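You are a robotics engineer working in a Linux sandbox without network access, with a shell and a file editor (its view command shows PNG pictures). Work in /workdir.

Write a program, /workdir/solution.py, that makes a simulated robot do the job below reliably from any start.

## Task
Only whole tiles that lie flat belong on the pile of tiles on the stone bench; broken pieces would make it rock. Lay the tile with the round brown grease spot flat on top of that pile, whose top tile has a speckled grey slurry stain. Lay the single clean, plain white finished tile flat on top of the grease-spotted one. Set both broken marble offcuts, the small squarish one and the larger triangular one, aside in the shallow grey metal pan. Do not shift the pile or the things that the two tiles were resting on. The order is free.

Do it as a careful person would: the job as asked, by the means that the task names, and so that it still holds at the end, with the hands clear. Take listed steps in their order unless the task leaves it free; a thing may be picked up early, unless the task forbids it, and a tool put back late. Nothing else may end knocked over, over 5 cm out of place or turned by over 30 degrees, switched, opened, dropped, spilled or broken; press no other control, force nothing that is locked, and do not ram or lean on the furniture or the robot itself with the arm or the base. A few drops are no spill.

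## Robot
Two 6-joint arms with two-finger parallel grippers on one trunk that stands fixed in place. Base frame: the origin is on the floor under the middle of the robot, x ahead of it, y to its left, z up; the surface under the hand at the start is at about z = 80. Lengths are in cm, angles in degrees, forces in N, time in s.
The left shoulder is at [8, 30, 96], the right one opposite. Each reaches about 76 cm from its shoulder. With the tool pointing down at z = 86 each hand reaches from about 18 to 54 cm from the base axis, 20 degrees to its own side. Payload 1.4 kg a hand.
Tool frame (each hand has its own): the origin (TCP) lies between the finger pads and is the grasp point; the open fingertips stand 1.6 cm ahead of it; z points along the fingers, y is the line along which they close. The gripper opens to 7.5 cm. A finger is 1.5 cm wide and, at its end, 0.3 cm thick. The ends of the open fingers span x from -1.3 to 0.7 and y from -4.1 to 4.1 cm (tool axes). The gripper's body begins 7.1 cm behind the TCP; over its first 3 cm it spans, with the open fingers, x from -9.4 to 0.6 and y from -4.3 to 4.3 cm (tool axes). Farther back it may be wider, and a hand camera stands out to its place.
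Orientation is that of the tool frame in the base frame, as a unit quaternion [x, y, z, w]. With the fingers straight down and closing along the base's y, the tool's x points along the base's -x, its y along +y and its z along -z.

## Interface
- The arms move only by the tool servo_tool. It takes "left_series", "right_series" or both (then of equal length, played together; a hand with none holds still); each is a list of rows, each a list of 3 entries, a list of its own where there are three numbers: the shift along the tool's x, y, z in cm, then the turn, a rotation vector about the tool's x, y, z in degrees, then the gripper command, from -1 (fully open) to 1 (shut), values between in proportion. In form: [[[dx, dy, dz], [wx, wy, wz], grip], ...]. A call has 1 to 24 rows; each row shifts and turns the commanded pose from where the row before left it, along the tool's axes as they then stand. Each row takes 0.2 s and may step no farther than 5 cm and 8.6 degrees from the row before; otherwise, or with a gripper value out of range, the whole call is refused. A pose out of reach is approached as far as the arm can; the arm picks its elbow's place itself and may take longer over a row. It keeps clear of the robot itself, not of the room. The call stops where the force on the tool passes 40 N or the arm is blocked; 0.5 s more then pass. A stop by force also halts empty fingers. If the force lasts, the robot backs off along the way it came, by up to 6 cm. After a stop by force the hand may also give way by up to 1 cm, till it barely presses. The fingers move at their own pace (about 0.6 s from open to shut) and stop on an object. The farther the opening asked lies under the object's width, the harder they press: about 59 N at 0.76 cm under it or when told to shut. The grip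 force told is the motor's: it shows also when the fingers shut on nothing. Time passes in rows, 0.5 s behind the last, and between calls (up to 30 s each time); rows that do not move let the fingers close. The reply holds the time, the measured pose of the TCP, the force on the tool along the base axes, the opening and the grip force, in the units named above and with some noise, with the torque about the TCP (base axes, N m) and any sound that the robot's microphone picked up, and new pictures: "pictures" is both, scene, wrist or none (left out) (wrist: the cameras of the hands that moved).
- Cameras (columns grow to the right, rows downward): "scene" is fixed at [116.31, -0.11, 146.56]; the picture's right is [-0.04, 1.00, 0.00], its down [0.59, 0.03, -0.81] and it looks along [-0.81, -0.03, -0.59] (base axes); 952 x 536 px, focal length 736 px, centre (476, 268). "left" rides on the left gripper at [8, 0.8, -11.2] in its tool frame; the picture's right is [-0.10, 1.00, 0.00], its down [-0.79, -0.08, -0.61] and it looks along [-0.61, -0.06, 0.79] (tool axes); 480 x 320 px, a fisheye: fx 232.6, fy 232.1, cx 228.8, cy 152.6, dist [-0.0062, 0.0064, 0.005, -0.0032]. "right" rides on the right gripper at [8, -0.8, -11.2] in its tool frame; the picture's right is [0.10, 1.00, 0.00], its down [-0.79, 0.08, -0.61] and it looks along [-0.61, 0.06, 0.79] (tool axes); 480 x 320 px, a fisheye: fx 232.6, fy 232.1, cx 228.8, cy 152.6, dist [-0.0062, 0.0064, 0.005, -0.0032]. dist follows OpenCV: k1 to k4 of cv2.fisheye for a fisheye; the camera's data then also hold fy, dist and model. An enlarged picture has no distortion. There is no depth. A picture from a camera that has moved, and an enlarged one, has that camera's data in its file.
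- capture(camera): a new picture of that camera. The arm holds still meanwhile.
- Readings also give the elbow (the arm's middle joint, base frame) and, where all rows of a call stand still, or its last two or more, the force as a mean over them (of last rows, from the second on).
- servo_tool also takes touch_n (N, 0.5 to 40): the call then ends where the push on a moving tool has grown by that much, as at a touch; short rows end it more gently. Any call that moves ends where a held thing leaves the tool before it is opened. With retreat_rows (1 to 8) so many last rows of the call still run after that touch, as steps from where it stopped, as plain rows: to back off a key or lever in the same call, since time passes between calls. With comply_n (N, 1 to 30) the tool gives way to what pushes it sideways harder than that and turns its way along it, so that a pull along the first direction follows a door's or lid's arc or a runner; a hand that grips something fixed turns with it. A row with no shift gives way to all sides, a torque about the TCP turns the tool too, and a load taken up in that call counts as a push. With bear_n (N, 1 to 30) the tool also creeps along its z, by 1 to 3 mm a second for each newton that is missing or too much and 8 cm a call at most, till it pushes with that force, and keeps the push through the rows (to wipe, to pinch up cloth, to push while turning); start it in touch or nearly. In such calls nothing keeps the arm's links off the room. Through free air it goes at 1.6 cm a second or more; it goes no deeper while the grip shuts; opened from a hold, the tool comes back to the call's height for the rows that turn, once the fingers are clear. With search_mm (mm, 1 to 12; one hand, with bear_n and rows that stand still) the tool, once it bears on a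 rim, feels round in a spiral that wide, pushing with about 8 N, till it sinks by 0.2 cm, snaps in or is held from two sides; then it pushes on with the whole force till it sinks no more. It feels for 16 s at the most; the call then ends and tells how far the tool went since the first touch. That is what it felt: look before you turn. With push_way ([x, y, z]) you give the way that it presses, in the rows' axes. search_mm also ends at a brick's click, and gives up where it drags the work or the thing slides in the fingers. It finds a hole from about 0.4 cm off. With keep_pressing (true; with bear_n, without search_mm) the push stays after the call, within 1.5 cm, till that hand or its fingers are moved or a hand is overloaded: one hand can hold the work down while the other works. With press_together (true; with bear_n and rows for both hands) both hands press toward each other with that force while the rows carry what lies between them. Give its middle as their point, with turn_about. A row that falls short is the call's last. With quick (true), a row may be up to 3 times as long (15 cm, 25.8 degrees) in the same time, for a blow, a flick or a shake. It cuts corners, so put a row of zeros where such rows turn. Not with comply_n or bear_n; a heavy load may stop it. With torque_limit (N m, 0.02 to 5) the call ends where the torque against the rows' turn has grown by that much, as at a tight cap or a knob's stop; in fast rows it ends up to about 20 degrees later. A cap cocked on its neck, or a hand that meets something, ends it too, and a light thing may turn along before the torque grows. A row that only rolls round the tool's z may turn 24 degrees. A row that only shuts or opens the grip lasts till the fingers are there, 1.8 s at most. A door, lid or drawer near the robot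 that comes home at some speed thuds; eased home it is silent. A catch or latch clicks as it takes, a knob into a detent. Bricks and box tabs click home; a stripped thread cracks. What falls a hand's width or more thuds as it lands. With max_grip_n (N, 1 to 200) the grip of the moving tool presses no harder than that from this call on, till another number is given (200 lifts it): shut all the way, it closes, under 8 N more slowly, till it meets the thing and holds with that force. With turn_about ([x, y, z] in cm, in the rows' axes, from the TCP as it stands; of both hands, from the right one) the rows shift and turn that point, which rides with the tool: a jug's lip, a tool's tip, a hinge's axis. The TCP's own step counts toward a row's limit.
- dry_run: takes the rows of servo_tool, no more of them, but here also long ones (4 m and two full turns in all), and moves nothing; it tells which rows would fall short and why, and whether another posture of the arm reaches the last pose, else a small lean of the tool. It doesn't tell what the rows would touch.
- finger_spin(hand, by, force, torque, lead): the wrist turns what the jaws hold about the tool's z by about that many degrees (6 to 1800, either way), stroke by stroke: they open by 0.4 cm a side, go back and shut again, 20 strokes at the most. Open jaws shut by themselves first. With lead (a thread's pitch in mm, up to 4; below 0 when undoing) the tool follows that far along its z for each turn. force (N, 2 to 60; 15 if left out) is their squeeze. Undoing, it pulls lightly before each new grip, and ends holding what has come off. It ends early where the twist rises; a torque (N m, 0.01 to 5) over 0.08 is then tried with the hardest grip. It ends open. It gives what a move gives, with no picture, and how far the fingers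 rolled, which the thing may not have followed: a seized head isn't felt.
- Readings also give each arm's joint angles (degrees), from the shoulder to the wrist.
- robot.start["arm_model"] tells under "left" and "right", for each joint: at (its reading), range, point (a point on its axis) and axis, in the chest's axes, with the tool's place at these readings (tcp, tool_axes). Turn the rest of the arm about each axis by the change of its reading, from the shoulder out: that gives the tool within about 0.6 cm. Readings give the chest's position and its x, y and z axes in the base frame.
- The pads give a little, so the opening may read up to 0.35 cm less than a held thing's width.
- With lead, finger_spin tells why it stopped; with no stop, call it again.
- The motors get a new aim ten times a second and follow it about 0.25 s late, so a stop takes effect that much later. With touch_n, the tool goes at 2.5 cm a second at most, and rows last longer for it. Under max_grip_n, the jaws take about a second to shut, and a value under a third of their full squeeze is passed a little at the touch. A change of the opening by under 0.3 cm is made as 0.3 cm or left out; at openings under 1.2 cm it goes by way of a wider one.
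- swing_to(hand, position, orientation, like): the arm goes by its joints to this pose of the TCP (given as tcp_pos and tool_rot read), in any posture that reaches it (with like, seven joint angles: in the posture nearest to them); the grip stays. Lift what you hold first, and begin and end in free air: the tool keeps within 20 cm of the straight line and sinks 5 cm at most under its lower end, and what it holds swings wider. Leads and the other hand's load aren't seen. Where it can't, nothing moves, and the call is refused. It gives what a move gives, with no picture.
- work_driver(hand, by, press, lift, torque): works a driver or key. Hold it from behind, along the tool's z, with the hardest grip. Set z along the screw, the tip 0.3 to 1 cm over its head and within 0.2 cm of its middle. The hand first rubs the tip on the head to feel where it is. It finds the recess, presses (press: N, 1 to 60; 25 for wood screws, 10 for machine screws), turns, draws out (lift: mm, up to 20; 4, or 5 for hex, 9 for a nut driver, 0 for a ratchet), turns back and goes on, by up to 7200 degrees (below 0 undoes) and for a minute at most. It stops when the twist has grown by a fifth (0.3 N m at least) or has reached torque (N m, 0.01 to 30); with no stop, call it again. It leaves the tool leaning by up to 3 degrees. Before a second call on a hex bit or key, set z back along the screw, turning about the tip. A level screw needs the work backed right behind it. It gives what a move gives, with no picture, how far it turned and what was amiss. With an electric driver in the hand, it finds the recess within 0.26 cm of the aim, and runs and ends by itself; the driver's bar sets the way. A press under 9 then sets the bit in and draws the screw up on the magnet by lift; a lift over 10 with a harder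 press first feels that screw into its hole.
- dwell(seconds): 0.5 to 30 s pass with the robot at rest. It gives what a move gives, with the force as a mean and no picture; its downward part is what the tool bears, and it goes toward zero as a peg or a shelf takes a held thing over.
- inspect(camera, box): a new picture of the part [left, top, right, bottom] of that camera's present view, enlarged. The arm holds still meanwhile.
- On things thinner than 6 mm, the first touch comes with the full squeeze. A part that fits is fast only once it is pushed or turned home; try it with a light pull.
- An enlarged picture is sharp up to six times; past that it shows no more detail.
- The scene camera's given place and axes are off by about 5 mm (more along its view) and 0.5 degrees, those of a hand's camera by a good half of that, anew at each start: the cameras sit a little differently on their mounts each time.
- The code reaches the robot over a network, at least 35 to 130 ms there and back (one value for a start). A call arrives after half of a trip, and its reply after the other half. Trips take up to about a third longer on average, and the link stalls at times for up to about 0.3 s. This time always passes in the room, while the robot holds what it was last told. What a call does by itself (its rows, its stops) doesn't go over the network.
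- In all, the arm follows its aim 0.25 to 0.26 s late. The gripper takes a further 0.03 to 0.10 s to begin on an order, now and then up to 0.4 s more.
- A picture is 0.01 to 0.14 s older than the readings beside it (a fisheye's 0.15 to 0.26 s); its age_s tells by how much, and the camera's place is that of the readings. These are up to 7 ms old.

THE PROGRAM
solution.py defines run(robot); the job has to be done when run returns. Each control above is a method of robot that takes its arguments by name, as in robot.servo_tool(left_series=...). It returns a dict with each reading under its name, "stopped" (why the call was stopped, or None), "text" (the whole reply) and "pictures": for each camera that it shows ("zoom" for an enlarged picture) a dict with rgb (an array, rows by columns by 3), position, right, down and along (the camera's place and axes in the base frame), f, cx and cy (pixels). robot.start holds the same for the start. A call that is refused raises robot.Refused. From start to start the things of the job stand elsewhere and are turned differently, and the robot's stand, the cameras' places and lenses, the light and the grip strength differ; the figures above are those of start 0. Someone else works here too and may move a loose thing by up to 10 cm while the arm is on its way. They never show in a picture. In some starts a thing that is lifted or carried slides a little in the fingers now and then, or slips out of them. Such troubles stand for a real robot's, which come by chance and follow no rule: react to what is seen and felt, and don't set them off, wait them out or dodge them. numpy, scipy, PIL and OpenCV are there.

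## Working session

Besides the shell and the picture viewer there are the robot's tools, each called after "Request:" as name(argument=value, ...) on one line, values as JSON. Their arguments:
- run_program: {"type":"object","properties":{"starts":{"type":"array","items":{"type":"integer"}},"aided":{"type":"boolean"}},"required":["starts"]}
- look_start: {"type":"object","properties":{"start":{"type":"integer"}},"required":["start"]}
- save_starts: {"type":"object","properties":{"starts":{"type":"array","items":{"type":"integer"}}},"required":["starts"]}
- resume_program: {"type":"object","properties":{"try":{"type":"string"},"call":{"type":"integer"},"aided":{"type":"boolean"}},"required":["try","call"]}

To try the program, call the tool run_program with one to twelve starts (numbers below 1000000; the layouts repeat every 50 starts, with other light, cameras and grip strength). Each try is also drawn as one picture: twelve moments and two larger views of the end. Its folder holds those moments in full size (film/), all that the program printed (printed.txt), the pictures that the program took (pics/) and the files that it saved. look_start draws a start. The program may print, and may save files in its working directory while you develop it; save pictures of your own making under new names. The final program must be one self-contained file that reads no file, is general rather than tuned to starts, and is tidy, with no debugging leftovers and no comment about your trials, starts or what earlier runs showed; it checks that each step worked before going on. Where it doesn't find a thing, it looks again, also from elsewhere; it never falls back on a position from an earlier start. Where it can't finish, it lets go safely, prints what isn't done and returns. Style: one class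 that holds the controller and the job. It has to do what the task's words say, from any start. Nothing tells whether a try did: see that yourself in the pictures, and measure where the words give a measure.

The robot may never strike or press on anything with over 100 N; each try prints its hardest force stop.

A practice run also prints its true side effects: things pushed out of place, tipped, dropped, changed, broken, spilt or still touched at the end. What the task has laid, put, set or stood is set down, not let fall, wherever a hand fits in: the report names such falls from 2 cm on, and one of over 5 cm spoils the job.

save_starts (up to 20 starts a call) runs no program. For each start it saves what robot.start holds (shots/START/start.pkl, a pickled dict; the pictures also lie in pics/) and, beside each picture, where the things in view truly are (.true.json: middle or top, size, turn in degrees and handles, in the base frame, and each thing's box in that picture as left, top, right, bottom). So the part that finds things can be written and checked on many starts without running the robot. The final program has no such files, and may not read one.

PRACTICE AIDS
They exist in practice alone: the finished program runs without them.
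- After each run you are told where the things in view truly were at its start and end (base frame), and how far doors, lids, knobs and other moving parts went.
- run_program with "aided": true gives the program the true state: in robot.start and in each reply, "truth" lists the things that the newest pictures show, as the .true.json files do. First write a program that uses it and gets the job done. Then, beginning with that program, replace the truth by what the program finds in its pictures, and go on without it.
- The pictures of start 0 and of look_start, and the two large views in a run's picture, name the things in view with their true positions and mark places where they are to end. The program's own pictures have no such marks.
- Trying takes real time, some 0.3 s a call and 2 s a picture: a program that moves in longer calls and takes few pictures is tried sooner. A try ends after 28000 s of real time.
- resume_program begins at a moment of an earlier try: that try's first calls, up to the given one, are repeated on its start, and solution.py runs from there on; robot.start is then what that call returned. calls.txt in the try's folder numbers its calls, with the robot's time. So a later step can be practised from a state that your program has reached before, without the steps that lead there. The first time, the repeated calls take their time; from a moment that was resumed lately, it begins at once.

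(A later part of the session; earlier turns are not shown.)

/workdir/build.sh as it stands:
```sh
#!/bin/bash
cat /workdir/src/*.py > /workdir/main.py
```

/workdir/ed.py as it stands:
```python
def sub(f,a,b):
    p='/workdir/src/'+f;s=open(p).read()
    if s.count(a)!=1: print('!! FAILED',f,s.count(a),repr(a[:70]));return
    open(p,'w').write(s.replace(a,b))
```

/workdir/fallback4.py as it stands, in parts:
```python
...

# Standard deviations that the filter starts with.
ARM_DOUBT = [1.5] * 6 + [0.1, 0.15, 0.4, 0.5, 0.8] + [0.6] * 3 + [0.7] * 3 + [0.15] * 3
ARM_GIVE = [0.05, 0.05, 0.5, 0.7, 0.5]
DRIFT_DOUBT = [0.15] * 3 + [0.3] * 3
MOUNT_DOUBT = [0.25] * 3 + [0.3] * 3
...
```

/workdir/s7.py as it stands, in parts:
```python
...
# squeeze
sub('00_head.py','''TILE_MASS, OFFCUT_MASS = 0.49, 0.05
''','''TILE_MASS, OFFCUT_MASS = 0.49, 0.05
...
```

```bash
cd /workdir && cat src/20_est.py; tail -22 src/10_kin.py
```

```text
    # -------------------------------------------------------------- the filter

    def new_slot(self, deviations):
        slot = len(self.state) + np.arange(len(deviations))
        self.state = np.pad(self.state, (0, len(slot)))
        self.doubt = np.pad(self.doubt, (0, len(slot)))
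        self.doubt[slot, slot] = np.square(deviations)
        return slot

    def set_doubt(self, thing, deviations):
        """Forget how well a thing's pose was known."""
        self.doubt[thing.slot], self.doubt[:, thing.slot] = 0, 0
        self.doubt[thing.slot, thing.slot] = np.square(deviations)

    def loosen(self, thing, deviations):
        """Allow that a thing has moved a little; a held one turns about the TCP."""
        gain = (lever(place(thing.pose)) if thing.holder else np.eye(6)) * deviations
        self.doubt[np.ix_(thing.slot, thing.slot)] += gain @ gain.T

    def add_thing(self, name, kind, outline, height, where, deviations, mass=0.0):
        """Note a thing as a prism under the outline; its kind tells how its edges look."""
        slot = self.things[name].slot if name in self.things else self.new_slot(deviations)
        thing = Record(name=name, kind=kind, outline=outline, height=height, pose=where,
                       slot=slot, mass=mass, holder=None, fallen=False)
        self.things[name] = thing
        self.set_doubt(thing, deviations)
        return thing

    def forget(self, name):
        """Give up a thing's pose, but keep it in mind as a place to search."""
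        if name in self.things:
            self.last_places[name] = self.things.pop(name).pose

    def where(self, thing):
        return thing.pose if thing.holder is None else self.tool(thing.holder) @ thing.pose

    def age_drift(self, hand):
        """The farther an arm has moved, the less is known of its drift."""
        arm, now = self.arms[hand], self.reading(hand)
        step = step_between(arm.seen_at, now)
        keep = np.exp(-(norm(step[:3]) + 0.3 * norm(step[3:]) + 0.5) / 25)
        drift = arm.slot[-6:]
        self.state[drift] *= keep
        self.doubt[drift] *= keep
        self.doubt[:, drift] *= keep
        self.doubt[drift, drift] += (1 - keep ** 2) * np.square(DRIFT_DOUBT)
        arm.seen_at = now

    def hand_gain(self, hand, point):
        """How the filter's state nudges a pose that rides on the hand at this point."""
        gain = np.zeros((6, len(self.state)))
        reading = self.reading(hand)
        gain[:, self.arms[hand].slot] = lever(point - place(reading)) @ self.error_basis(hand, reading)
        return gain

    def thing_gain(self, thing):
        if thing.holder is None:
            gain, frame = np.zeros((6, len(self.state))), np.eye(3)
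        else:
            gain = self.hand_gain(thing.holder, place(self.where(thing)))
            frame = axes(self.tool(thing.holder))
        gain[:, thing.slot] = np.kron(np.eye(2), frame)
        return gain

    @staticmethod
    def stated_camera(picture):
        frame = np.transpose([picture["right"], picture["down"], picture["along"]])
        return pose(picture["position"], Rotation.from_matrix(frame).as_matrix())

    def camera(self, source):
        """Where a camera truly is."""
        if source == "scene":
            return nudged(self.stated_camera(self.scene), self.state[self.scene_slot])
        arm = self.arms[source]
        return self.tool(source) @ nudged(arm.mount, self.state[arm.mount_slot])

    def camera_gain(self, source):
        if source == "scene":
            gain = np.zeros((6, len(self.state)))
            gain[:, self.scene_slot] = np.eye(6)
        else:
            gain = self.hand_gain(source, place(self.camera(source)))
            gain[:, self.arms[source].mount_slot] = np.kron(np.eye(2), axes(self.tool(source)))
        return gain

    def correct(self, change):
        """Add a change to the state; the things' shares go straight into their poses."""
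        self.state = self.state + change
        for thing in self.things.values():
            thing.pose = nudged(thing.pose, self.state[thing.slot])
            self.state[thing.slot] = 0

    # -------------------------------------------------------------- matching edges

    def view(self, source, picture):
        """A picture as channels in which the edges of each kind of thing have about unit contrast."""
        rgb = cv2.GaussianBlur(picture["rgb"].astype(np.float32), (0, 0), 0.6)
        grey = rgb.mean(2)
        tint = np.median(rgb[..., 2]) / np.median(rgb[..., 0])
        wood, shade = (tint * rgb[..., 0] - rgb[..., 2]) / (grey + 25), np.log(grey + 10)
        channels = {"marble": grey / 35, "offcut": shade / 0.35, "pan": shade / 0.12, "rim": shade / 0.12,
                    "rack": np.minimum(wood, 0.35) / 0.1, "wheel": -grey / 14, "fingers": -shade / 0.3}
        return self.refresh(Record(source=source, picture=picture, reply=self.reply,
                                   rgb=rgb, grey=grey, channels=channels))

    def refresh(self, view):
        """Note in a view where its camera and the arms now are."""
        view.camera = self.camera(view.source)
        view.arms = {hand: self.arm_balls(hand, self.tool(hand), self.width(hand)) for hand in HANDS}
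        return view

    def edges(self, thing, eye):
        """The edges of a thing that show from the eye, as start, end and a direction that
        points to the edge's outer side, in the thing's own axes."""
        if thing.kind == "fingers":
            return [(*(line[i:i + 2] * [1, side, 1]), [0, side * out, 0])
                    for line, out in zip(FINGER_OUTLINE, (1, -1)) for i, side in product((0, 1), (1, -1))]
        top, foot = at_height(thing.outline, 0), at_height(thing.outline, -thing.height)
        normals = at_height(outward(thing.outline), 0)
        facing = ((eye - top) * normals).sum(1) > 0
        found = []
        for i, normal in enumerate(normals):
            j = (i + 1) % len(top)
            if thing.kind != "wheel" and eye[2] > 0.5 and not (thing.kind == "rack" and facing[i]):
                found.append((top[i], top[j], normal))
            if facing[i] and thing.height <= SLAB:
                found.append((foot[i], foot[j], -UP))
                if eye[2] <= 0.5:
                    found.append((top[i], top[j], UP))
            if facing[i] != facing[j] and thing.kind in ("rack", "wheel"):
                found.append((top[j], foot[j] + 1.2 * UP, normals[j if facing[i] else i]))
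        return found

    def edge_points(self, view, thing):
        """Points along a thing's edges that nothing hides, each with its edge's directions."""
        where = self.where(thing)
        rows = []
        for start, end, out in self.edges(thing, place(np.linalg.inv(where) @ view.camera)):
            count = int(np.clip(norm(end - start) * 2, 8, 20))
            rows += [(start + share * (end - start), unit(end - start), out)
                     for share in np.linspace(0.08, 0.92, count)]
        rows = np.array(rows).reshape(-1, 3, 3)
        return rows if thing.kind == "fingers" else rows[self.visible(view, apply(where, rows[:, 0]), thing)]

    def visible(self, view, points, own=None):
        """Which points lie in the picture with no arm and no other thing in front of them.
        The pan's low walls count only for points on a known thing, their own."""
        if len(points) > 3000:
            return np.concatenate([self.visible(view, part, own) for part in np.array_split(points, 2)])
        eye = place(view.camera)
        rays, reach = unit(eye - points), norm(eye - points)
        path = points[:, None] + np.geomspace(0.5, 24, 22)[:, None] * rays[:, None]
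        within = np.geomspace(0.5, 24, 22) < reach[:, None]
        result = ~in_frame(view.grey, pixels(view.picture, view.camera, points))
        solids = [self.prism(thing) for thing in self.things.values() if thing is not own and thing.kind != "pan"]
        if own and "pan" in self.things:
            solids += self.solids(self.things["pan"])
        for solid in solids:
            result |= ((distance(solid, path) < 0.02) & within).any(1)
        for hand, (centres, radii) in view.arms.items():
            offsets = centres - eye
            radii = np.where(norm(offsets) < radii + 5, 0, radii + (0.55 if hand == view.source else 1.2))
            depth = -rays @ offsets.T
            miss = np.square(offsets).sum(1) - np.square(depth)
            result |= ((miss < radii ** 2) & (depth > 0) & (depth < reach[:, None])).any(1)
        return ~result

    def edge_profiles(self, view, camera, poses, seen, offsets):
        """For each edge point: the contrast at pixel offsets across the edge, and how
        nudges of the camera and of the things move the point across it."""
        profiles, slopes, scales = [], [], []
        for k, (where, (thing, rows)) in enumerate(zip(poses, seen)):
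            points = apply(where, rows[:, 0])
            spots = pixels(view.picture, camera, points)
            motion = np.stack([pixels(view.picture, camera, points + 0.01 * axis) - spots
                               for axis in np.eye(3)], 1) / 0.01
            along, out = (np.einsum("ni,nij->nj", rows[:, i] @ axes(where).T, motion) for i in (1, 2))
            across = unit(along[:, ::-1] * [1, -1])
            across *= np.sign((across * out).sum(1))[:, None]
            push = np.einsum("nij,nj->ni", motion, across)
            slope = np.zeros((len(points), 6 + 6 * len(seen)))
            slope[:, :6] = -np.c_[push, np.radians(np.cross(points - place(camera), push))]
            slope[:, 6 + 6 * k:12 + 6 * k] = np.c_[push, np.radians(np.cross(points - place(where), push))]
            line = spots[:, None] + offsets[:, None] * across[:, None]
            image = view.channels[thing.kind]
            inner = sample(image, line - across[:, None])
            profile = inner - sample(image, line + across[:, None])
            if thing.kind in ("marble", "offcut"):
                lit = (rows[:, 2, 2:] == 0) & (not thing.fallen)
                profile = np.where(lit, profile * np.clip(inner - 2.6, 0, 1), np.abs(profile))
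            profiles.append(profile * in_frame(image, line, 1))
            slopes.append(slope)
            scales.append(norm(push))
        return np.concatenate(profiles), np.concatenate(slopes), np.concatenate(scales)

    def best_guess(self, merit, offsets, slopes):
        """Anneal over the filter's uncertainty for the nudges that put most points on edges."""
        _, strength, directions = np.linalg.svd(slopes, full_matrices=False)
        directions = directions[strength > 0.3 * np.sqrt(len(slopes))]
        if not len(directions):
            return np.zeros(slopes.shape[1])
        slopes = slopes @ directions.T
        pitch = offsets[1] - offsets[0]
        crowd = self.random.normal(0, 1.2, (3000, len(directions)))
        crowd[0] = 0
        rows = np.arange(len(slopes))
        for blur in np.geomspace(max(offsets[-1] / 10, 1.0), 0.7, 7):
            soft = gaussian_filter1d(maximum_filter1d(merit, int(blur / pitch) | 1, axis=1),
                                     blur / pitch, axis=1, mode="constant")
            soft[:, [0, -1]] = 0
            index = np.clip((crowd @ slopes.T - offsets[0]) / pitch + 0.5, 0, len(offsets) - 1).astype(int)
            score = soft[rows, index].sum(1) / 4 - np.square(crowd).sum(1) / 2
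            best = crowd[np.argsort(-score)[:60]]
            spread = np.linalg.inv(np.eye(len(directions)) + slopes.T @ slopes / (len(rows) * blur ** 2))
            jumps = self.random.multivariate_normal(np.zeros(len(spread)), spread * 0.4, 1500)
            pairs = best[self.random.integers(60, size=(3, 1500))]
            crowd = np.r_[best, pairs[0] + 0.5 * (pairs[1] - pairs[2]) * (np.arange(1500) % 2)[:, None] + jumps]
        return best[0] @ directions

    def match(self, view, things):
        """Fit the things' edges to a picture.  Gives the fit and, by name, the share of each
        thing's visible edges that was found."""
        camera = view.camera
        seen = [(thing, self.edge_points(view, thing)) for thing in things]
        seen = [(thing, rows) for thing, rows in seen if len(rows) >= 8]
        if not seen:
            return None, {}
        poses = [self.where(thing) for thing, _ in seen]
        gain = np.concatenate([self.camera_gain(view.source)] + [self.thing_gain(t) for t, _ in seen])
        root = np.linalg.cholesky(gain @ self.doubt @ gain.T + 1e-6 * np.eye(len(gain)))

        def profiles_at(guess, offsets):
            steps = (root @ guess).reshape(-1, 6)
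            profiles, slopes, scales = self.edge_profiles(
                view, nudged(camera, steps[0]), nudged(np.array(poses), steps[1:]), seen, offsets)
            return profiles, slopes @ root, scales

        guess = np.zeros(len(gain))
        reach = np.clip(3.5 * norm(profiles_at(guess, np.zeros(1))[1]).max(), 5, 90)
        offsets = np.arange(-reach, reach, 0.5)
        profiles, slopes, _ = profiles_at(guess, offsets)
        worth = np.concatenate([np.where(rows[:, 2, 2] < 0, 0.4, 1.0) for _, rows in seen])
        guess = self.best_guess(worth[:, None] * np.tanh(np.maximum(profiles - 0.1, 0)), offsets, slopes)
        slack = np.concatenate([np.full(len(rows), 0.12 if thing.kind in ("rack", "wheel") else 0.03)
                                for thing, rows in seen])
        for window in (5.0, 3.5, 2.5, 2.0, 2.0):
            offsets = np.arange(-window, window + 0.01, 0.125)
            profiles, slopes, scales = profiles_at(guess, offsets)
            peaks = (profiles[:, 1:-1] >= profiles[:, :-2]) & (profiles[:, 1:-1] > profiles[:, 2:])
            merit = peaks * np.tanh(profiles[:, 1:-1]) * np.exp(-np.square(offsets[1:-1] / window))
            index = merit.argmax(1)
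            miss = offsets[index + 1]
            found = (merit.max(1) > 0) & (profiles[np.arange(len(miss)), index + 1] > 0.3)
            noise = np.hypot(0.35, slack * scales)
            change = np.zeros(len(guess))
            for _ in range(4):
                rest = miss - slopes @ change
                weight = found / (1 + np.square(rest / (noise * window / 1.5))) / (8 * noise ** 2)
                information = np.eye(len(guess)) + (slopes.T * weight) @ slopes
                change = np.linalg.solve(information, (slopes.T * weight) @ miss - guess)
            guess = guess + change
        found &= np.abs(miss - slopes @ change) < np.maximum(2 * noise, 1.0)
        shares = {}
        for (thing, rows), hits in zip(seen, np.split(found, np.cumsum([len(r) for _, r in seen]))):
            level = rows[:, 2, 2] == 0
            shares[thing.name] = max(hits.mean(), hits[level].mean() if level.sum() >= 12 else 0)
        return Record(gain=gain, root=root, guess=guess, information=information), shares

    def observe(self, view, things, need=FOUND):
        """Update the filter with those of the things that the picture shows where they are
        expected.  Gives, by name, the share of edges found; hidden things are left out."""
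        if view.source != "scene":
            self.age_drift(view.source)
        self.refresh(view)
        result, things = {}, list(things)
        while things:
            fit, shares = self.match(view, things)
            result.update(shares)
            if not shares:
                break
            worst = min(shares, key=shares.get)
            if shares[worst] >= need:
                link = self.doubt @ np.linalg.solve(fit.root, fit.gain).T
                self.doubt -= link @ (np.eye(len(fit.guess)) - np.linalg.inv(fit.information)) @ link.T
                self.correct(link @ fit.guess)
                self.refresh(view)
                break
            things = [thing for thing in things if thing.name != worst]
        return result

    def take_in(self, view):
        """Observe all that a picture shows: the tiles together, then each other thing by itself."""
        covered = ("pile", *self.stacked)[:-1]
        things = [thing for name, thing in self.things.items() if name != "pan" and name not in covered]
        tiles = [thing for thing in things if thing.name in ("pile", *TILES) and thing.holder is None]
        shares = self.observe(view, tiles)
        for thing in things:
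            if thing.name not in ("pile", *TILES) or thing.holder:
                shares.update(self.observe(view, [thing]))
        return shares
        give = (swings * (own + load)[..., None])[..., 1:, :]
        return np.swapaxes(np.concatenate([swings, give, shifts, foot, tip, shifts, turns], -2), -1, -2)

    def to_command(self, hand, tools, leads=0):
        """Where to aim so that the soft joints bring a loaded hand to these readings, with the
        joints' aims running ahead by the leads."""
        swings, _, load = self.strains(hand, tools)
        return nudged(tools, (swings * (leads - load * SOFTNESS)[..., None]).sum(-2))

    def to_true(self, hand, tools):
        return nudged(tools, self.error_basis(hand, tools) @ self.state[self.arms[hand].slot])

    def to_reading(self, hand, tools, rounds=1):
        guess = tools
        for _ in range(rounds):
            guess = nudged(tools, -self.error_basis(hand, guess) @ self.state[self.arms[hand].slot])
        return guess

    def tool(self, hand):
        """Where the hand truly is."""
        return self.to_true(hand, self.reading(hand))
```

```bash
cd /workdir && cat > e_.py <<'E'
from ed import sub
sub('00_head.py','''ARM_GIVE = [0.05, 0.05, 0.5, 0.7, 0.5]
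''','')
sub('00_head.py','''# Standard deviations that the filter starts with.
''','''# Degrees per N m that the outer five joints are expected to give beyond what their motors read.
ARM_GIVE = [0.05, 0.05, 0.5, 0.7, 0.5]

# Standard deviations that the filter starts with.
''')
E
python e_.py && ./build.sh && cp main.py solution.py && diff fallback4.py solution.py; python -c "import ast;ast.parse(open('solution.py').read())" && awk 'length>120' solution.py | wc -l; md5sum solution.py
```

```text
84a85,87
> # Degrees per N m that the outer five joints are expected to give beyond what their motors read.
> ARM_GIVE = [0.05, 0.05, 0.5, 0.7, 0.5]
> 
87d89
< ARM_GIVE = [0.05, 0.05, 0.5, 0.7, 0.5]
0
b82e19510ac04a657f45768851235c5d  solution.py
```

Request:
run_program(starts=[40,41,42,43,44])

```text
start 40: the program ran to its end; ended at 315 s after 269 calls; force stops 0; side effects: none; picture: runs/058_start40/film.png
truly, at the start (base frame, cm): grease-spotted tile middle [63.5, -10.2, 87.5], turned 90.0 degrees; slurry-stained tile middle [64.0, 10.0, 90.5], turned 90.0 degrees; finished tile middle [61.4, 32.5, 93.0], turned 90.0 degrees; marble offcut middle [45.6, 20.3, 80.5], turned -123.0 degrees; settling pan middle [46.1, -3.7, 81.1], turned 15.0 degrees; marble offcut middle [45.0, -29.9, 80.5], turned -126.0 degrees; spare polishing wheel middle [61.5, 32.9, 86.2], turned 90.0 degrees; drying rack middle [64.0, -15.0, 83.5], turned 90.0 degrees; raw tile middle [64.0, 10.0, 88.5], turned 90.0 degrees; raw tile middle [64.0, 10.0, 89.5], turned 90.0 degrees; raw tile middle [64.0, 10.0, 87.5], turned 90.0 degrees; raw tile middle [64.0, 10.0, 84.5], turned 90.0 degrees; raw tile middle [64.0, 10.0, 83.5], turned 90.0 degrees; raw tile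 middle [64.0, 10.0, 82.5], turned 90.0 degrees; raw tile middle [64.0, 10.0, 81.5], turned 90.0 degrees; raw tile middle [64.0, 10.0, 80.5], turned 90.0 degrees
truly, at the end (base frame, cm): grease-spotted tile middle [64.1, 9.9, 91.4], turned 89.0 degrees; slurry-stained tile middle [64.2, 10.0, 90.4], turned 90.0 degrees; finished tile middle [64.0, 9.8, 92.4], turned 88.0 degrees; marble offcut middle [43.1, 0.0, 80.9], turned -23.0 degrees; settling pan middle [46.1, -3.7, 81.1], turned 15.0 degrees; marble offcut middle [46.3, -4.8, 80.9], turned 114.0 degrees; spare polishing wheel middle [61.5, 32.9, 86.3], turned 90.0 degrees
Done.

start 41: the program ran to its end; ended at 388 s after 305 calls; force stops 0; side effects: none; picture: runs/058_start41/film.png
truly, at the start (base frame, cm): grease-spotted tile middle [53.5, -10.2, 87.5], turned 90.0 degrees; slurry-stained tile middle [54.0, 10.0, 90.5], turned 90.0 degrees; finished tile middle [51.4, 32.5, 93.0], turned 90.0 degrees; marble offcut middle [39.7, 17.8, 80.5], turned -174.0 degrees; settling pan middle [35.6, 2.7, 81.1], turned -6.0 degrees; marble offcut middle [35.7, -19.1, 80.5], turned 137.0 degrees; spare polishing wheel middle [51.5, 32.9, 86.2], turned 90.0 degrees; drying rack middle [54.0, -15.0, 83.5], turned 90.0 degrees; batch card middle [63.0, -48.0, 80.1], turned -90.0 degrees; raw tile middle [54.0, 10.0, 88.5], turned 90.0 degrees; raw tile middle [54.0, 10.0, 89.5], turned 90.0 degrees; raw tile middle [54.0, 10.0, 87.5], turned 90.0 degrees; raw tile middle [54.0, 10.0, 84.5], turned 90.0 degrees; raw tile middle [54.0, 10.0, 83.5], turned 90.0 degrees; raw tile middle [54.0, 10.0, 82.5], turned 90.0 degrees; raw tile middle [54.0, 10.0, 81.5], turned 90.0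 degrees
truly, at the end (base frame, cm): grease-spotted tile middle [54.1, 10.1, 91.5], turned 90.0 degrees; slurry-stained tile middle [54.2, 10.0, 90.5], turned 90.0 degrees; finished tile middle [53.8, 10.0, 92.5], turned 90.0 degrees; marble offcut middle [37.3, 6.8, 80.9], turned -54.0 degrees; settling pan middle [35.8, 3.0, 81.1], turned -6.0 degrees; marble offcut middle [34.3, 1.2, 80.9], turned 136.0 degrees; spare polishing wheel middle [51.5, 32.9, 86.3], turned 90.0 degrees; batch card middle [63.0, -48.0, 80.1], turned -90.0 degrees; rubber stamp middle [64.0, -59.0, 83.9], turned -90.0 degrees; drying rack middle [54.0, -15.0, 83.5], turned 90.0 degrees; raw tile middle [54.1, 10.0, 89.5], turned 90.0 degrees; raw tile middle [54.1, 10.0, 88.5], turned 90.0 degrees
Setback: the small offcut is not where it was
Done.

start 42: the program ran to its end; ended at 328 s after 273 calls; force stops 0; side effects: none; picture: runs/058_start42/film.png
truly, at the start (base frame, cm): grease-spotted tile middle [58.5, -10.2, 87.5], turned 90.0 degrees; slurry-stained tile middle [59.0, 10.0, 90.5], turned 90.0 degrees; finished tile middle [56.4, 32.5, 93.0], turned 90.0 degrees; marble offcut middle [38.8, 15.7, 80.5], turned 169.0 degrees; settling pan middle [42.4, -2.3, 81.1], turned 172.0 degrees; marble offcut middle [39.2, -23.8, 80.5], turned -68.0 degrees; drying rack middle [59.0, -15.0, 83.5], turned 90.0 degrees; spare polishing wheel middle [56.5, 32.9, 86.2], turned 90.0 degrees; batch card middle [68.0, -48.0, 80.1], turned -90.0 degrees; raw tile middle [59.0, 10.0, 88.5], turned 90.0 degrees; raw tile middle [59.0, 10.0, 89.5], turned 90.0 degrees; raw tile middle [59.0, 10.0, 87.5], turned 90.0 degrees; raw tile middle [59.0, 10.0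, 84.5], turned 90.0 degrees; raw tile middle [59.0, 10.0, 83.5], turned 90.0 degrees; raw tile middle [59.0, 10.0, 82.5], turned 90.0 degrees; raw tile middle [59.0, 10.0, 81.5], turned 90.0 degrees
truly, at the end (base frame, cm): grease-spotted tile middle [59.1, 10.1, 91.4], turned 91.0 degrees; slurry-stained tile middle [59.2, 10.0, 90.4], turned 90.0 degrees; finished tile middle [59.0, 10.2, 92.4], turned 91.0 degrees; marble offcut middle [38.7, -5.9, 80.9], turned 160.0 degrees; settling pan middle [42.4, -2.5, 81.1], turned 172.0 degrees; marble offcut middle [43.8, -0.7, 80.9], turned -44.0 degrees; spare polishing wheel middle [56.5, 32.9, 86.3], turned 90.0 degrees; batch card middle [68.0, -48.0, 80.1], turned -90.0 degrees; drying rack middle [59.0, -15.0, 83.5], turned 90.0 degrees
Done.

start 43: the program ran to its end; ended at 325 s after 283 calls; force stops 0; side effects: none; picture: runs/058_start43/film.png
truly, at the start (base frame, cm): grease-spotted tile middle [63.5, -15.2, 87.5], turned 90.0 degrees; slurry-stained tile middle [64.0, 5.0, 90.5], turned 90.0 degrees; finished tile middle [61.4, 27.5, 93.0], turned 90.0 degrees; marble offcut middle [48.9, 14.9, 80.5], turned 85.0 degrees; settling pan middle [47.0, -9.0, 81.1], turned 180.0 degrees; marble offcut middle [49.4, -24.1, 80.5], turned 134.0 degrees; spare polishing wheel middle [61.5, 27.9, 86.2], turned 90.0 degrees; drying rack middle [64.0, -20.0, 83.5], turned 90.0 degrees; raw tile middle [64.0, 5.0, 88.5], turned 90.0 degrees; raw tile middle [64.0, 5.0, 89.5], turned 90.0 degrees; raw tile middle [64.0, 5.0, 87.5], turned 90.0 degrees; raw tile middle [64.0, 5.0, 84.5], turned 90.0 degrees; raw tile middle [64.0, 5.0, 83.5], turned 90.0 degrees; raw tile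 middle [64.0, 5.0, 82.5], turned 90.0 degrees; raw tile middle [64.0, 5.0, 81.5], turned 90.0 degrees; raw tile middle [64.0, 5.0, 80.5], turned 90.0 degrees
truly, at the end (base frame, cm): grease-spotted tile middle [64.2, 4.9, 91.4], turned 90.0 degrees; slurry-stained tile middle [64.2, 4.9, 90.4], turned 90.0 degrees; finished tile middle [64.5, 6.2, 92.4], turned 93.0 degrees; marble offcut middle [45.2, -5.2, 80.9], turned 83.0 degrees; settling pan middle [47.0, -9.0, 81.1], turned 180.0 degrees; marble offcut middle [47.6, -11.4, 80.9], turned -129.0 degrees; spare polishing wheel middle [61.5, 27.9, 86.3], turned 90.0 degrees
Done.

start 44: the program ran to its end; ended at 304 s after 263 calls; force stops 0; side effects: none; picture: runs/058_start44/film.png
truly, at the start (base frame, cm): grease-spotted tile middle [63.5, -15.2, 87.5], turned 90.0 degrees; slurry-stained tile middle [64.0, 5.0, 90.5], turned 90.0 degrees; finished tile middle [61.4, 27.5, 93.0], turned 90.0 degrees; marble offcut middle [50.8, 10.9, 80.5], turned 56.0 degrees; settling pan middle [45.7, -9.3, 81.1], turned 1.0 degrees; marble offcut middle [42.9, -27.1, 80.5], turned -176.0 degrees; spare polishing wheel middle [61.5, 27.9, 86.2], turned 90.0 degrees; drying rack middle [64.0, -20.0, 83.5], turned 90.0 degrees; raw tile middle [64.0, 5.0, 88.5], turned 90.0 degrees; raw tile middle [64.0, 5.0, 89.5], turned 90.0 degrees; raw tile middle [64.0, 5.0, 87.5], turned 90.0 degrees; raw tile middle [64.0, 5.0, 84.5], turned 90.0 degrees; raw tile middle [64.0, 5.0, 83.5], turned 90.0 degrees; raw tile middle [64.0, 5.0, 82.5], turned 90.0 degrees; raw tile middle [64.0, 5.0, 81.5], turned 90.0 degrees; raw tile middle [64.0, 5.0, 80.5], turned 90.0 degrees
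truly, at the end (base frame, cm): grease-spotted tile middle [64.1, 5.0, 91.5], turned 90.0 degrees; slurry-stained tile middle [64.2, 5.0, 90.5], turned 90.0 degrees; finished tile middle [63.9, 5.2, 92.5], turned 89.0 degrees; marble offcut middle [46.8, -5.3, 80.9], turned -6.0 degrees; settling pan middle [45.7, -9.3, 81.1], turned 1.0 degrees; marble offcut middle [44.3, -11.3, 80.9], turned 146.0 degrees; spare polishing wheel middle [61.5, 27.9, 86.3], turned 90.0 degrees
Done.
```

View /workdir/runs/058_start43/film.png

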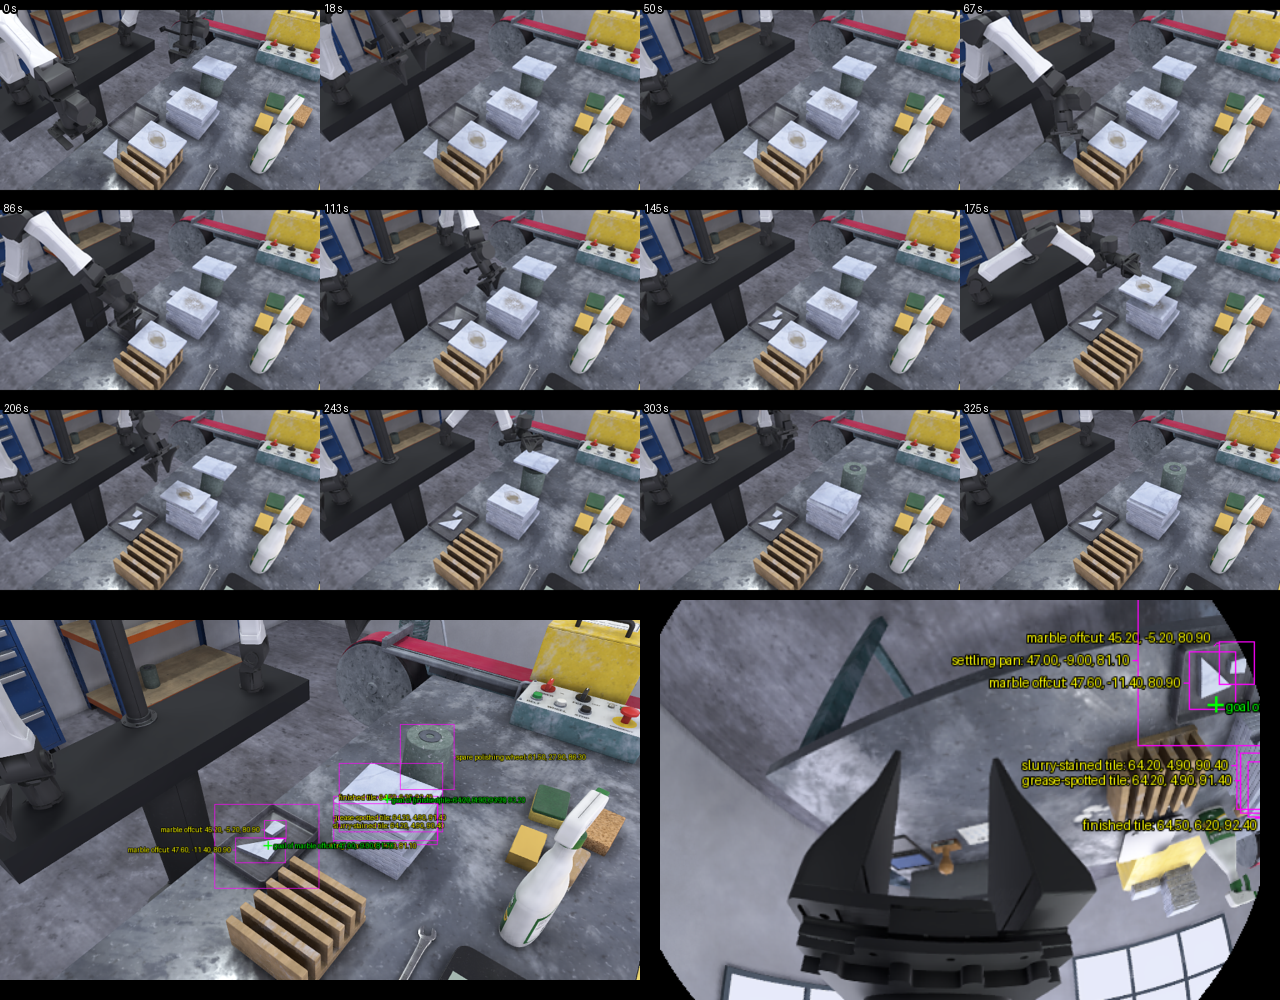

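```bash
cd /workdir && md5sum solution.py main.py && tail -75 runs/058_start43/calls.txt | awk '{printf "%s:%s:%s ",$1,$2,$4}'; echo; ls runs/058_start43/pics | grep png | tail -22 | tr '\n' ' '; ls runs/058_start43/film | tr '\n' ' '
```

```text
b82e19510ac04a657f45768851235c5d  solution.py
b82e19510ac04a657f45768851235c5d  main.py
209:251.8:servo_tool 210:251.8:inspect 211:251.9:capture 212:253.0:servo_tool 213:253.8:servo_tool 214:254.5:servo_tool 215:256.1:servo_tool 216:257.6:servo_tool 217:258.4:servo_tool 218:259.4:servo_tool 219:260.1:servo_tool 220:261.3:servo_tool 221:262.0:servo_tool 222:263.6:servo_tool 223:264.4:servo_tool 224:265.6:servo_tool 225:266.5:servo_tool 226:267.5:servo_tool 227:269.5:servo_tool 228:269.5:inspect 229:273.1:servo_tool 230:273.9:servo_tool 231:273.9:capture 232:275.2:servo_tool 233:276.1:servo_tool 234:276.8:servo_tool 235:276.9:capture 236:278.3:servo_tool 237:279.5:servo_tool 238:281.1:servo_tool 239:282.4:servo_tool 240:283.2:servo_tool 241:284.5:servo_tool 242:285.7:servo_tool 243:285.7:inspect 244:287.6:servo_tool 245:288.4:servo_tool 246:288.4:capture 247:289.7:servo_tool 248:290.4:servo_tool 249:291.2:servo_tool 250:291.3:capture 251:292.5:servo_tool 252:293.7:servo_tool 253:294.9:servo_tool 254:295.9:servo_tool 255:296.9:servo_tool 256:298.2:servo_tool 257:298.3:inspect 258:300.4:servo_tool 259:301.2:servo_tool 260:301.2:capture 261:302.9:servo_tool 262:303.7:servo_tool 263:303.7:capture 264:305.8:servo_tool 265:306.6:servo_tool 266:306.6:capture 267:308.4:servo_tool 268:309.2:servo_tool 269:309.2:capture 270:311.9:servo_tool 271:312.7:servo_tool 272:312.7:capture 273:314.4:servo_tool 274:315.2:servo_tool 275:315.2:capture 276:317.3:servo_tool 277:318.0:servo_tool 278:318.1:capture 279:319.8:servo_tool 280:320.6:servo_tool 281:320.6:capture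 282:320.7:capture 283:325.1:dwell 
230_zoom.png 231_left.png 234_zoom.png 235_left.png 238_zoom.png 239_left.png 257_zoom.png 261_left.png 265_left.png 273_zoom.png 277_left.png 281_left.png 288_zoom.png 291_left.png 295_left.png 298_left.png 301_left.png 304_right.png 307_right.png 310_right.png 314_right.png 315_scene.png 00_0s.png 01_18s.png 02_50s.png 03_67s.png 04_86s.png 05_111s.png 06_145s.png 07_175s.png 08_206s.png 09_243s.png 10_303s.png 11_325s.png 
```

```bash
cd /workdir && python - <<'E'
import cv2,numpy as np
d='runs/058_start43/pics/'
ims=[cv2.resize(cv2.imread(d+n),(480,360)) for n in ('257_zoom.png','273_zoom.png','288_zoom.png','277_left.png','281_left.png','291_left.png')]
cv2.imwrite('p1.png',np.vstack([np.hstack(ims[:3]),np.hstack(ims[3:])]))
E
```

```text
(no output)
```

View /workdir/p1.png

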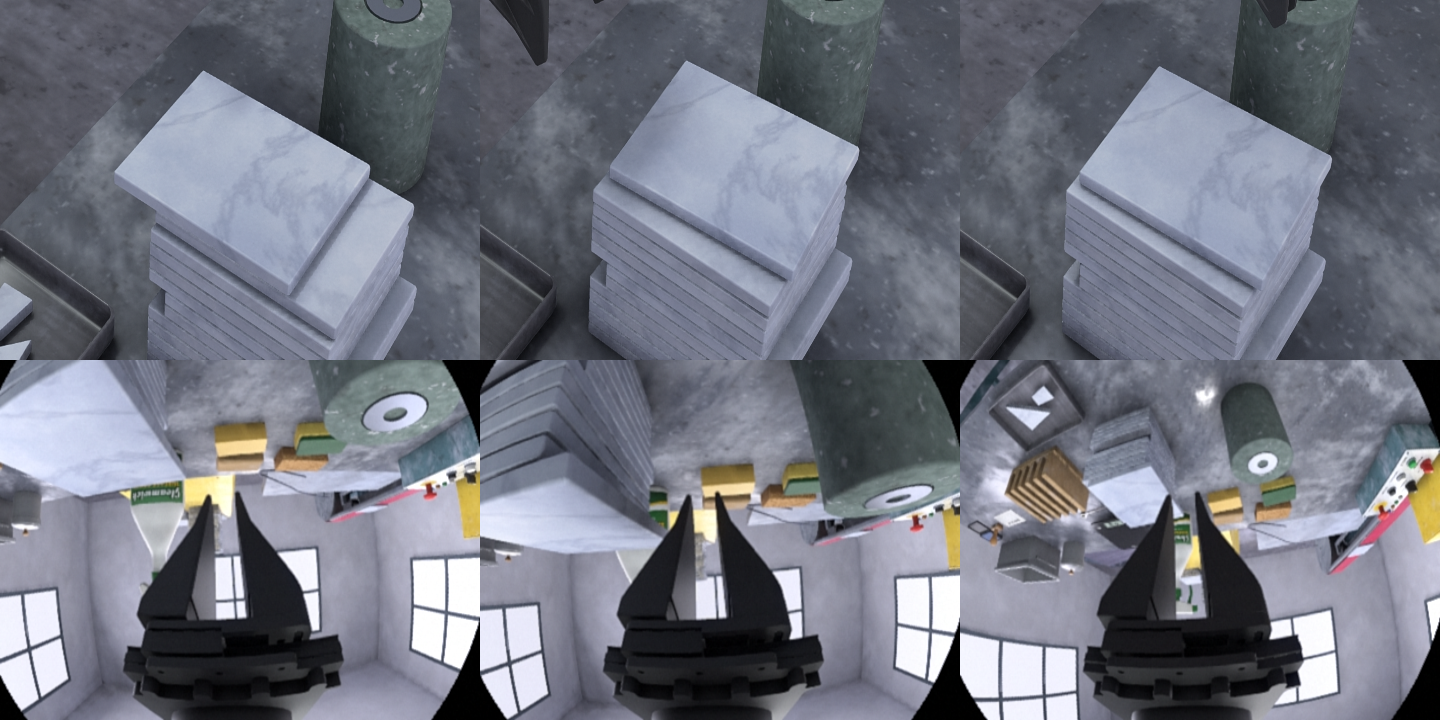

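```bash
cd /workdir && python - <<'E'
import cv2,numpy as np
d='runs/057_start267/'
import glob
ns=['o0205_scene.jpg','o0209_scene.jpg','o0214_scene.jpg','o0210_left.jpg']
ims=[cv2.imread(d+n) for n in ns];print([None if i is None else i.shape for i in ims])
ims=[cv2.resize(i,(760,520)) for i in ims]
cv2.imwrite('p1.png',np.vstack([np.hstack(ims[:2]),np.hstack(ims[2:])]))
E
sed -n '/def overlay/,/^def /p' off.py
```

```text
[(536, 952, 3), (536, 952, 3), (536, 952, 3), (640, 960, 3)]
def overlay(j,view,things,k=2):
    im=cv2.resize(view.picture['rgb'][:,:,::-1],None,fx=k,fy=k,interpolation=cv2.INTER_CUBIC);cam=j.camera(view.source)
    for t in things:
        rows=j.edge_points(view,t)
        for u in pixels(view.picture,cam,apply(j.where(t),rows[:,0])): cv2.circle(im,tuple(((u+.5)*k*16-8).astype(int)),16,(0,0,255),-1,cv2.LINE_AA,4)
    return im
def inject(j,T,dev=None):
```

View /workdir/p1.png

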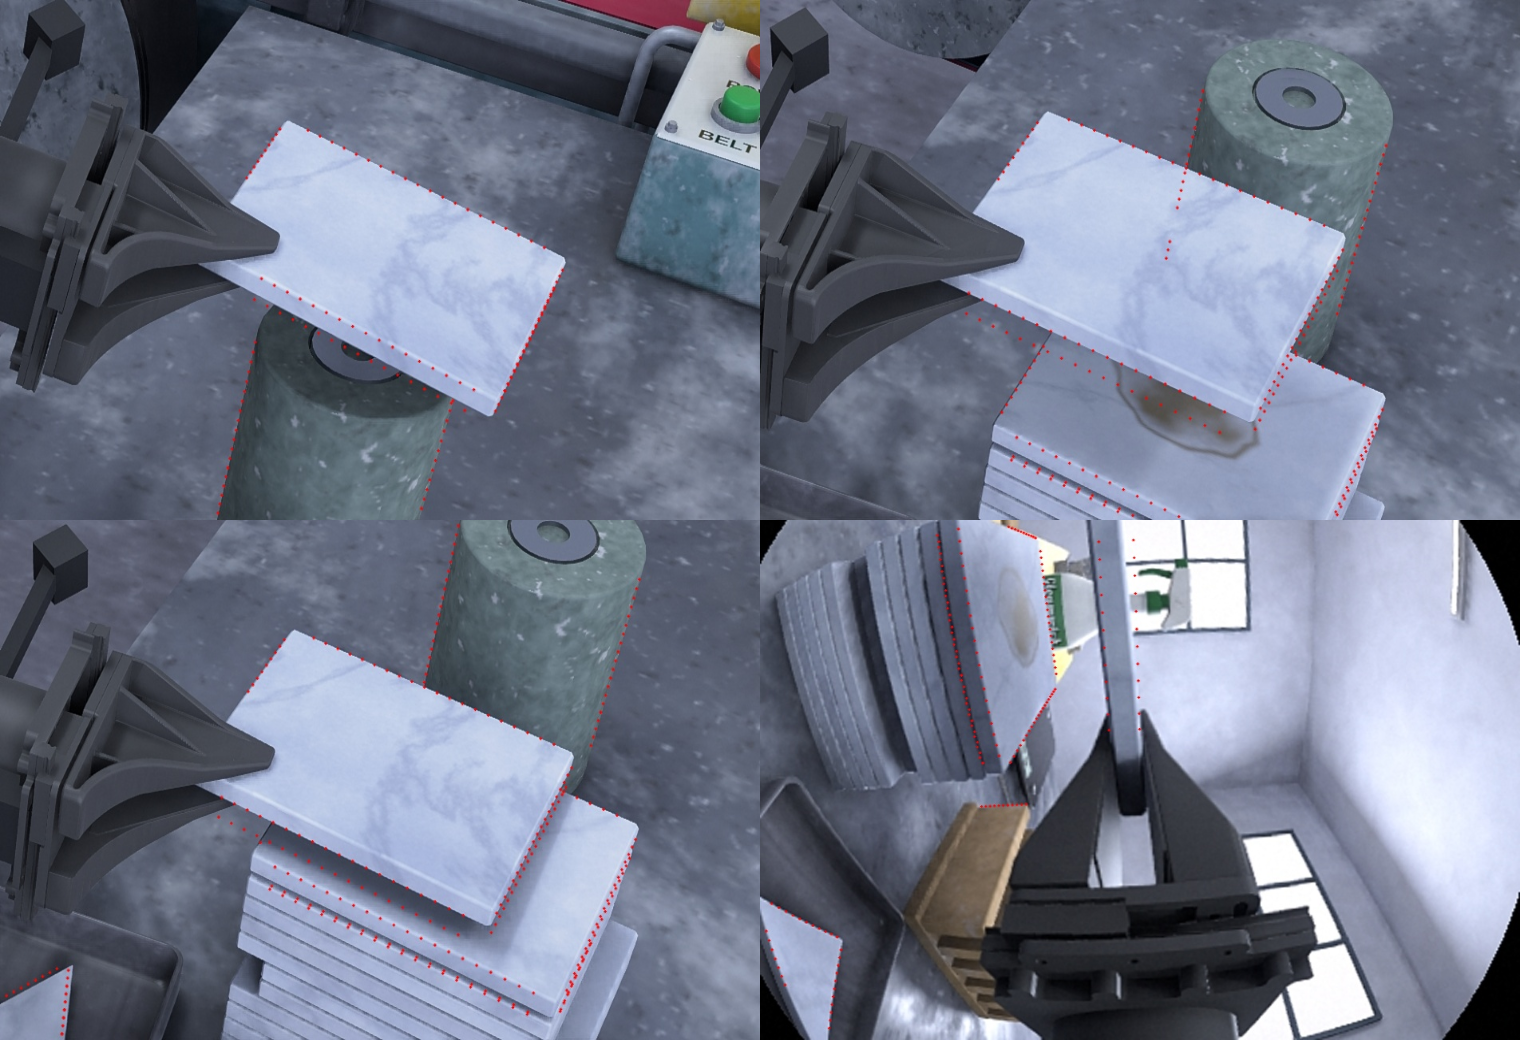

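```bash
cd /workdir && cat off.py | head -40; for d in runs/04[0-9]_* runs/05[0-7]_*; do [ -f $d/log.pkl ] && echo -n "${d#runs/} "; done
```

```text
from main import *
import pickle,json,time,sys
np.set_printoptions(precision=int(__import__("os").environ.get("PR",2)),suppress=True,linewidth=170)
def start(s): return pickle.load(open(f'/workdir/shots/{s}/start.pkl','rb'))
def truth(s):
    d={}
    for t in json.load(open(f'/workdir/shots/{s}/pics/000_scene.true.json'))['things']:
        n={'slurry-stained tile':'pile','settling pan':'pan','drying rack':'rack','spare polishing wheel':'wheel'}.get(t['name'],t['name'])
        if n=='marble offcut': n='small offcut' if t['size'][0]<5 else 'triangular offcut'
        d[n]=t
    return d
def job(s): return TileJob(Record(start=start(s)))
def overlay(j,view,things,k=2):
    im=cv2.resize(view.picture['rgb'][:,:,::-1],None,fx=k,fy=k,interpolation=cv2.INTER_CUBIC);cam=j.camera(view.source)
    for t in things:
        rows=j.edge_points(view,t)
        for u in pixels(view.picture,cam,apply(j.where(t),rows[:,0])): cv2.circle(im,tuple(((u+.5)*k*16-8).astype(int)),16,(0,0,255),-1,cv2.LINE_AA,4)
    return im
def inject(j,T,dev=None):
    g=lambda n:pose(T[n]['centre'][:2]+[T[n]['foot_top_z'][1]],turn(T[n]['yaw']*UP))
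    r=pose(rotation=turn(-90*UP));d=dev or [.02,.02,.02,.02,.02,.05]
    for n in('pile','grease-spotted tile','finished tile'):
        j.add_thing(n,'marble',TILE,11. if n=='pile' else 1.,levelled(g(n)@r),d,.49)
    j.add_thing('rack','rack',RACK,7.,g('rack')@r,d);j.add_thing('wheel','wheel',WHEEL,12.5,g('wheel'),d)
    j.add_thing('pan','pan',PAN,2.2,g('pan')@r,d)
def parked(j):
    for h in HANDS:
        p=j.rest_pose(h);j.reply={**j.reply,h+'_tcp_pos':place(p),h+'_tool_rot':Rotation.from_matrix(axes(p)).as_quat()}
def logged(run,s): return pickle.load(open(f'/workdir/runs/{run:03d}_start{s}/log.pkl','rb'))
S8=[2,5,7,8,9,10,12,14,19,25,28,39]
040_start203 041_start206 041_start210 041_start212 041_start213 041_start216 041_start217 041_start218 041_start219 042_start220 042_start221 042_start222 042_start223 042_start224 042_start225 042_start226 042_start260 043_start227 043_start228 043_start229 043_start230 043_start231 043_start232 043_start233 043_start234 044_start200 044_start204 044_start207 044_start235 044_start236 044_start237 044_start238 044_start239 045_start236 046_start236 047_start236 048_start236 049_start238 050_start207 050_start210 050_start235 050_start236 050_start251 050_start252 050_start253 050_start254 051_start255 051_start256 051_start257 051_start258 051_start259 051_start261 051_start262 051_start263 052_start262 053_start262 054_start262 057_start267 
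```

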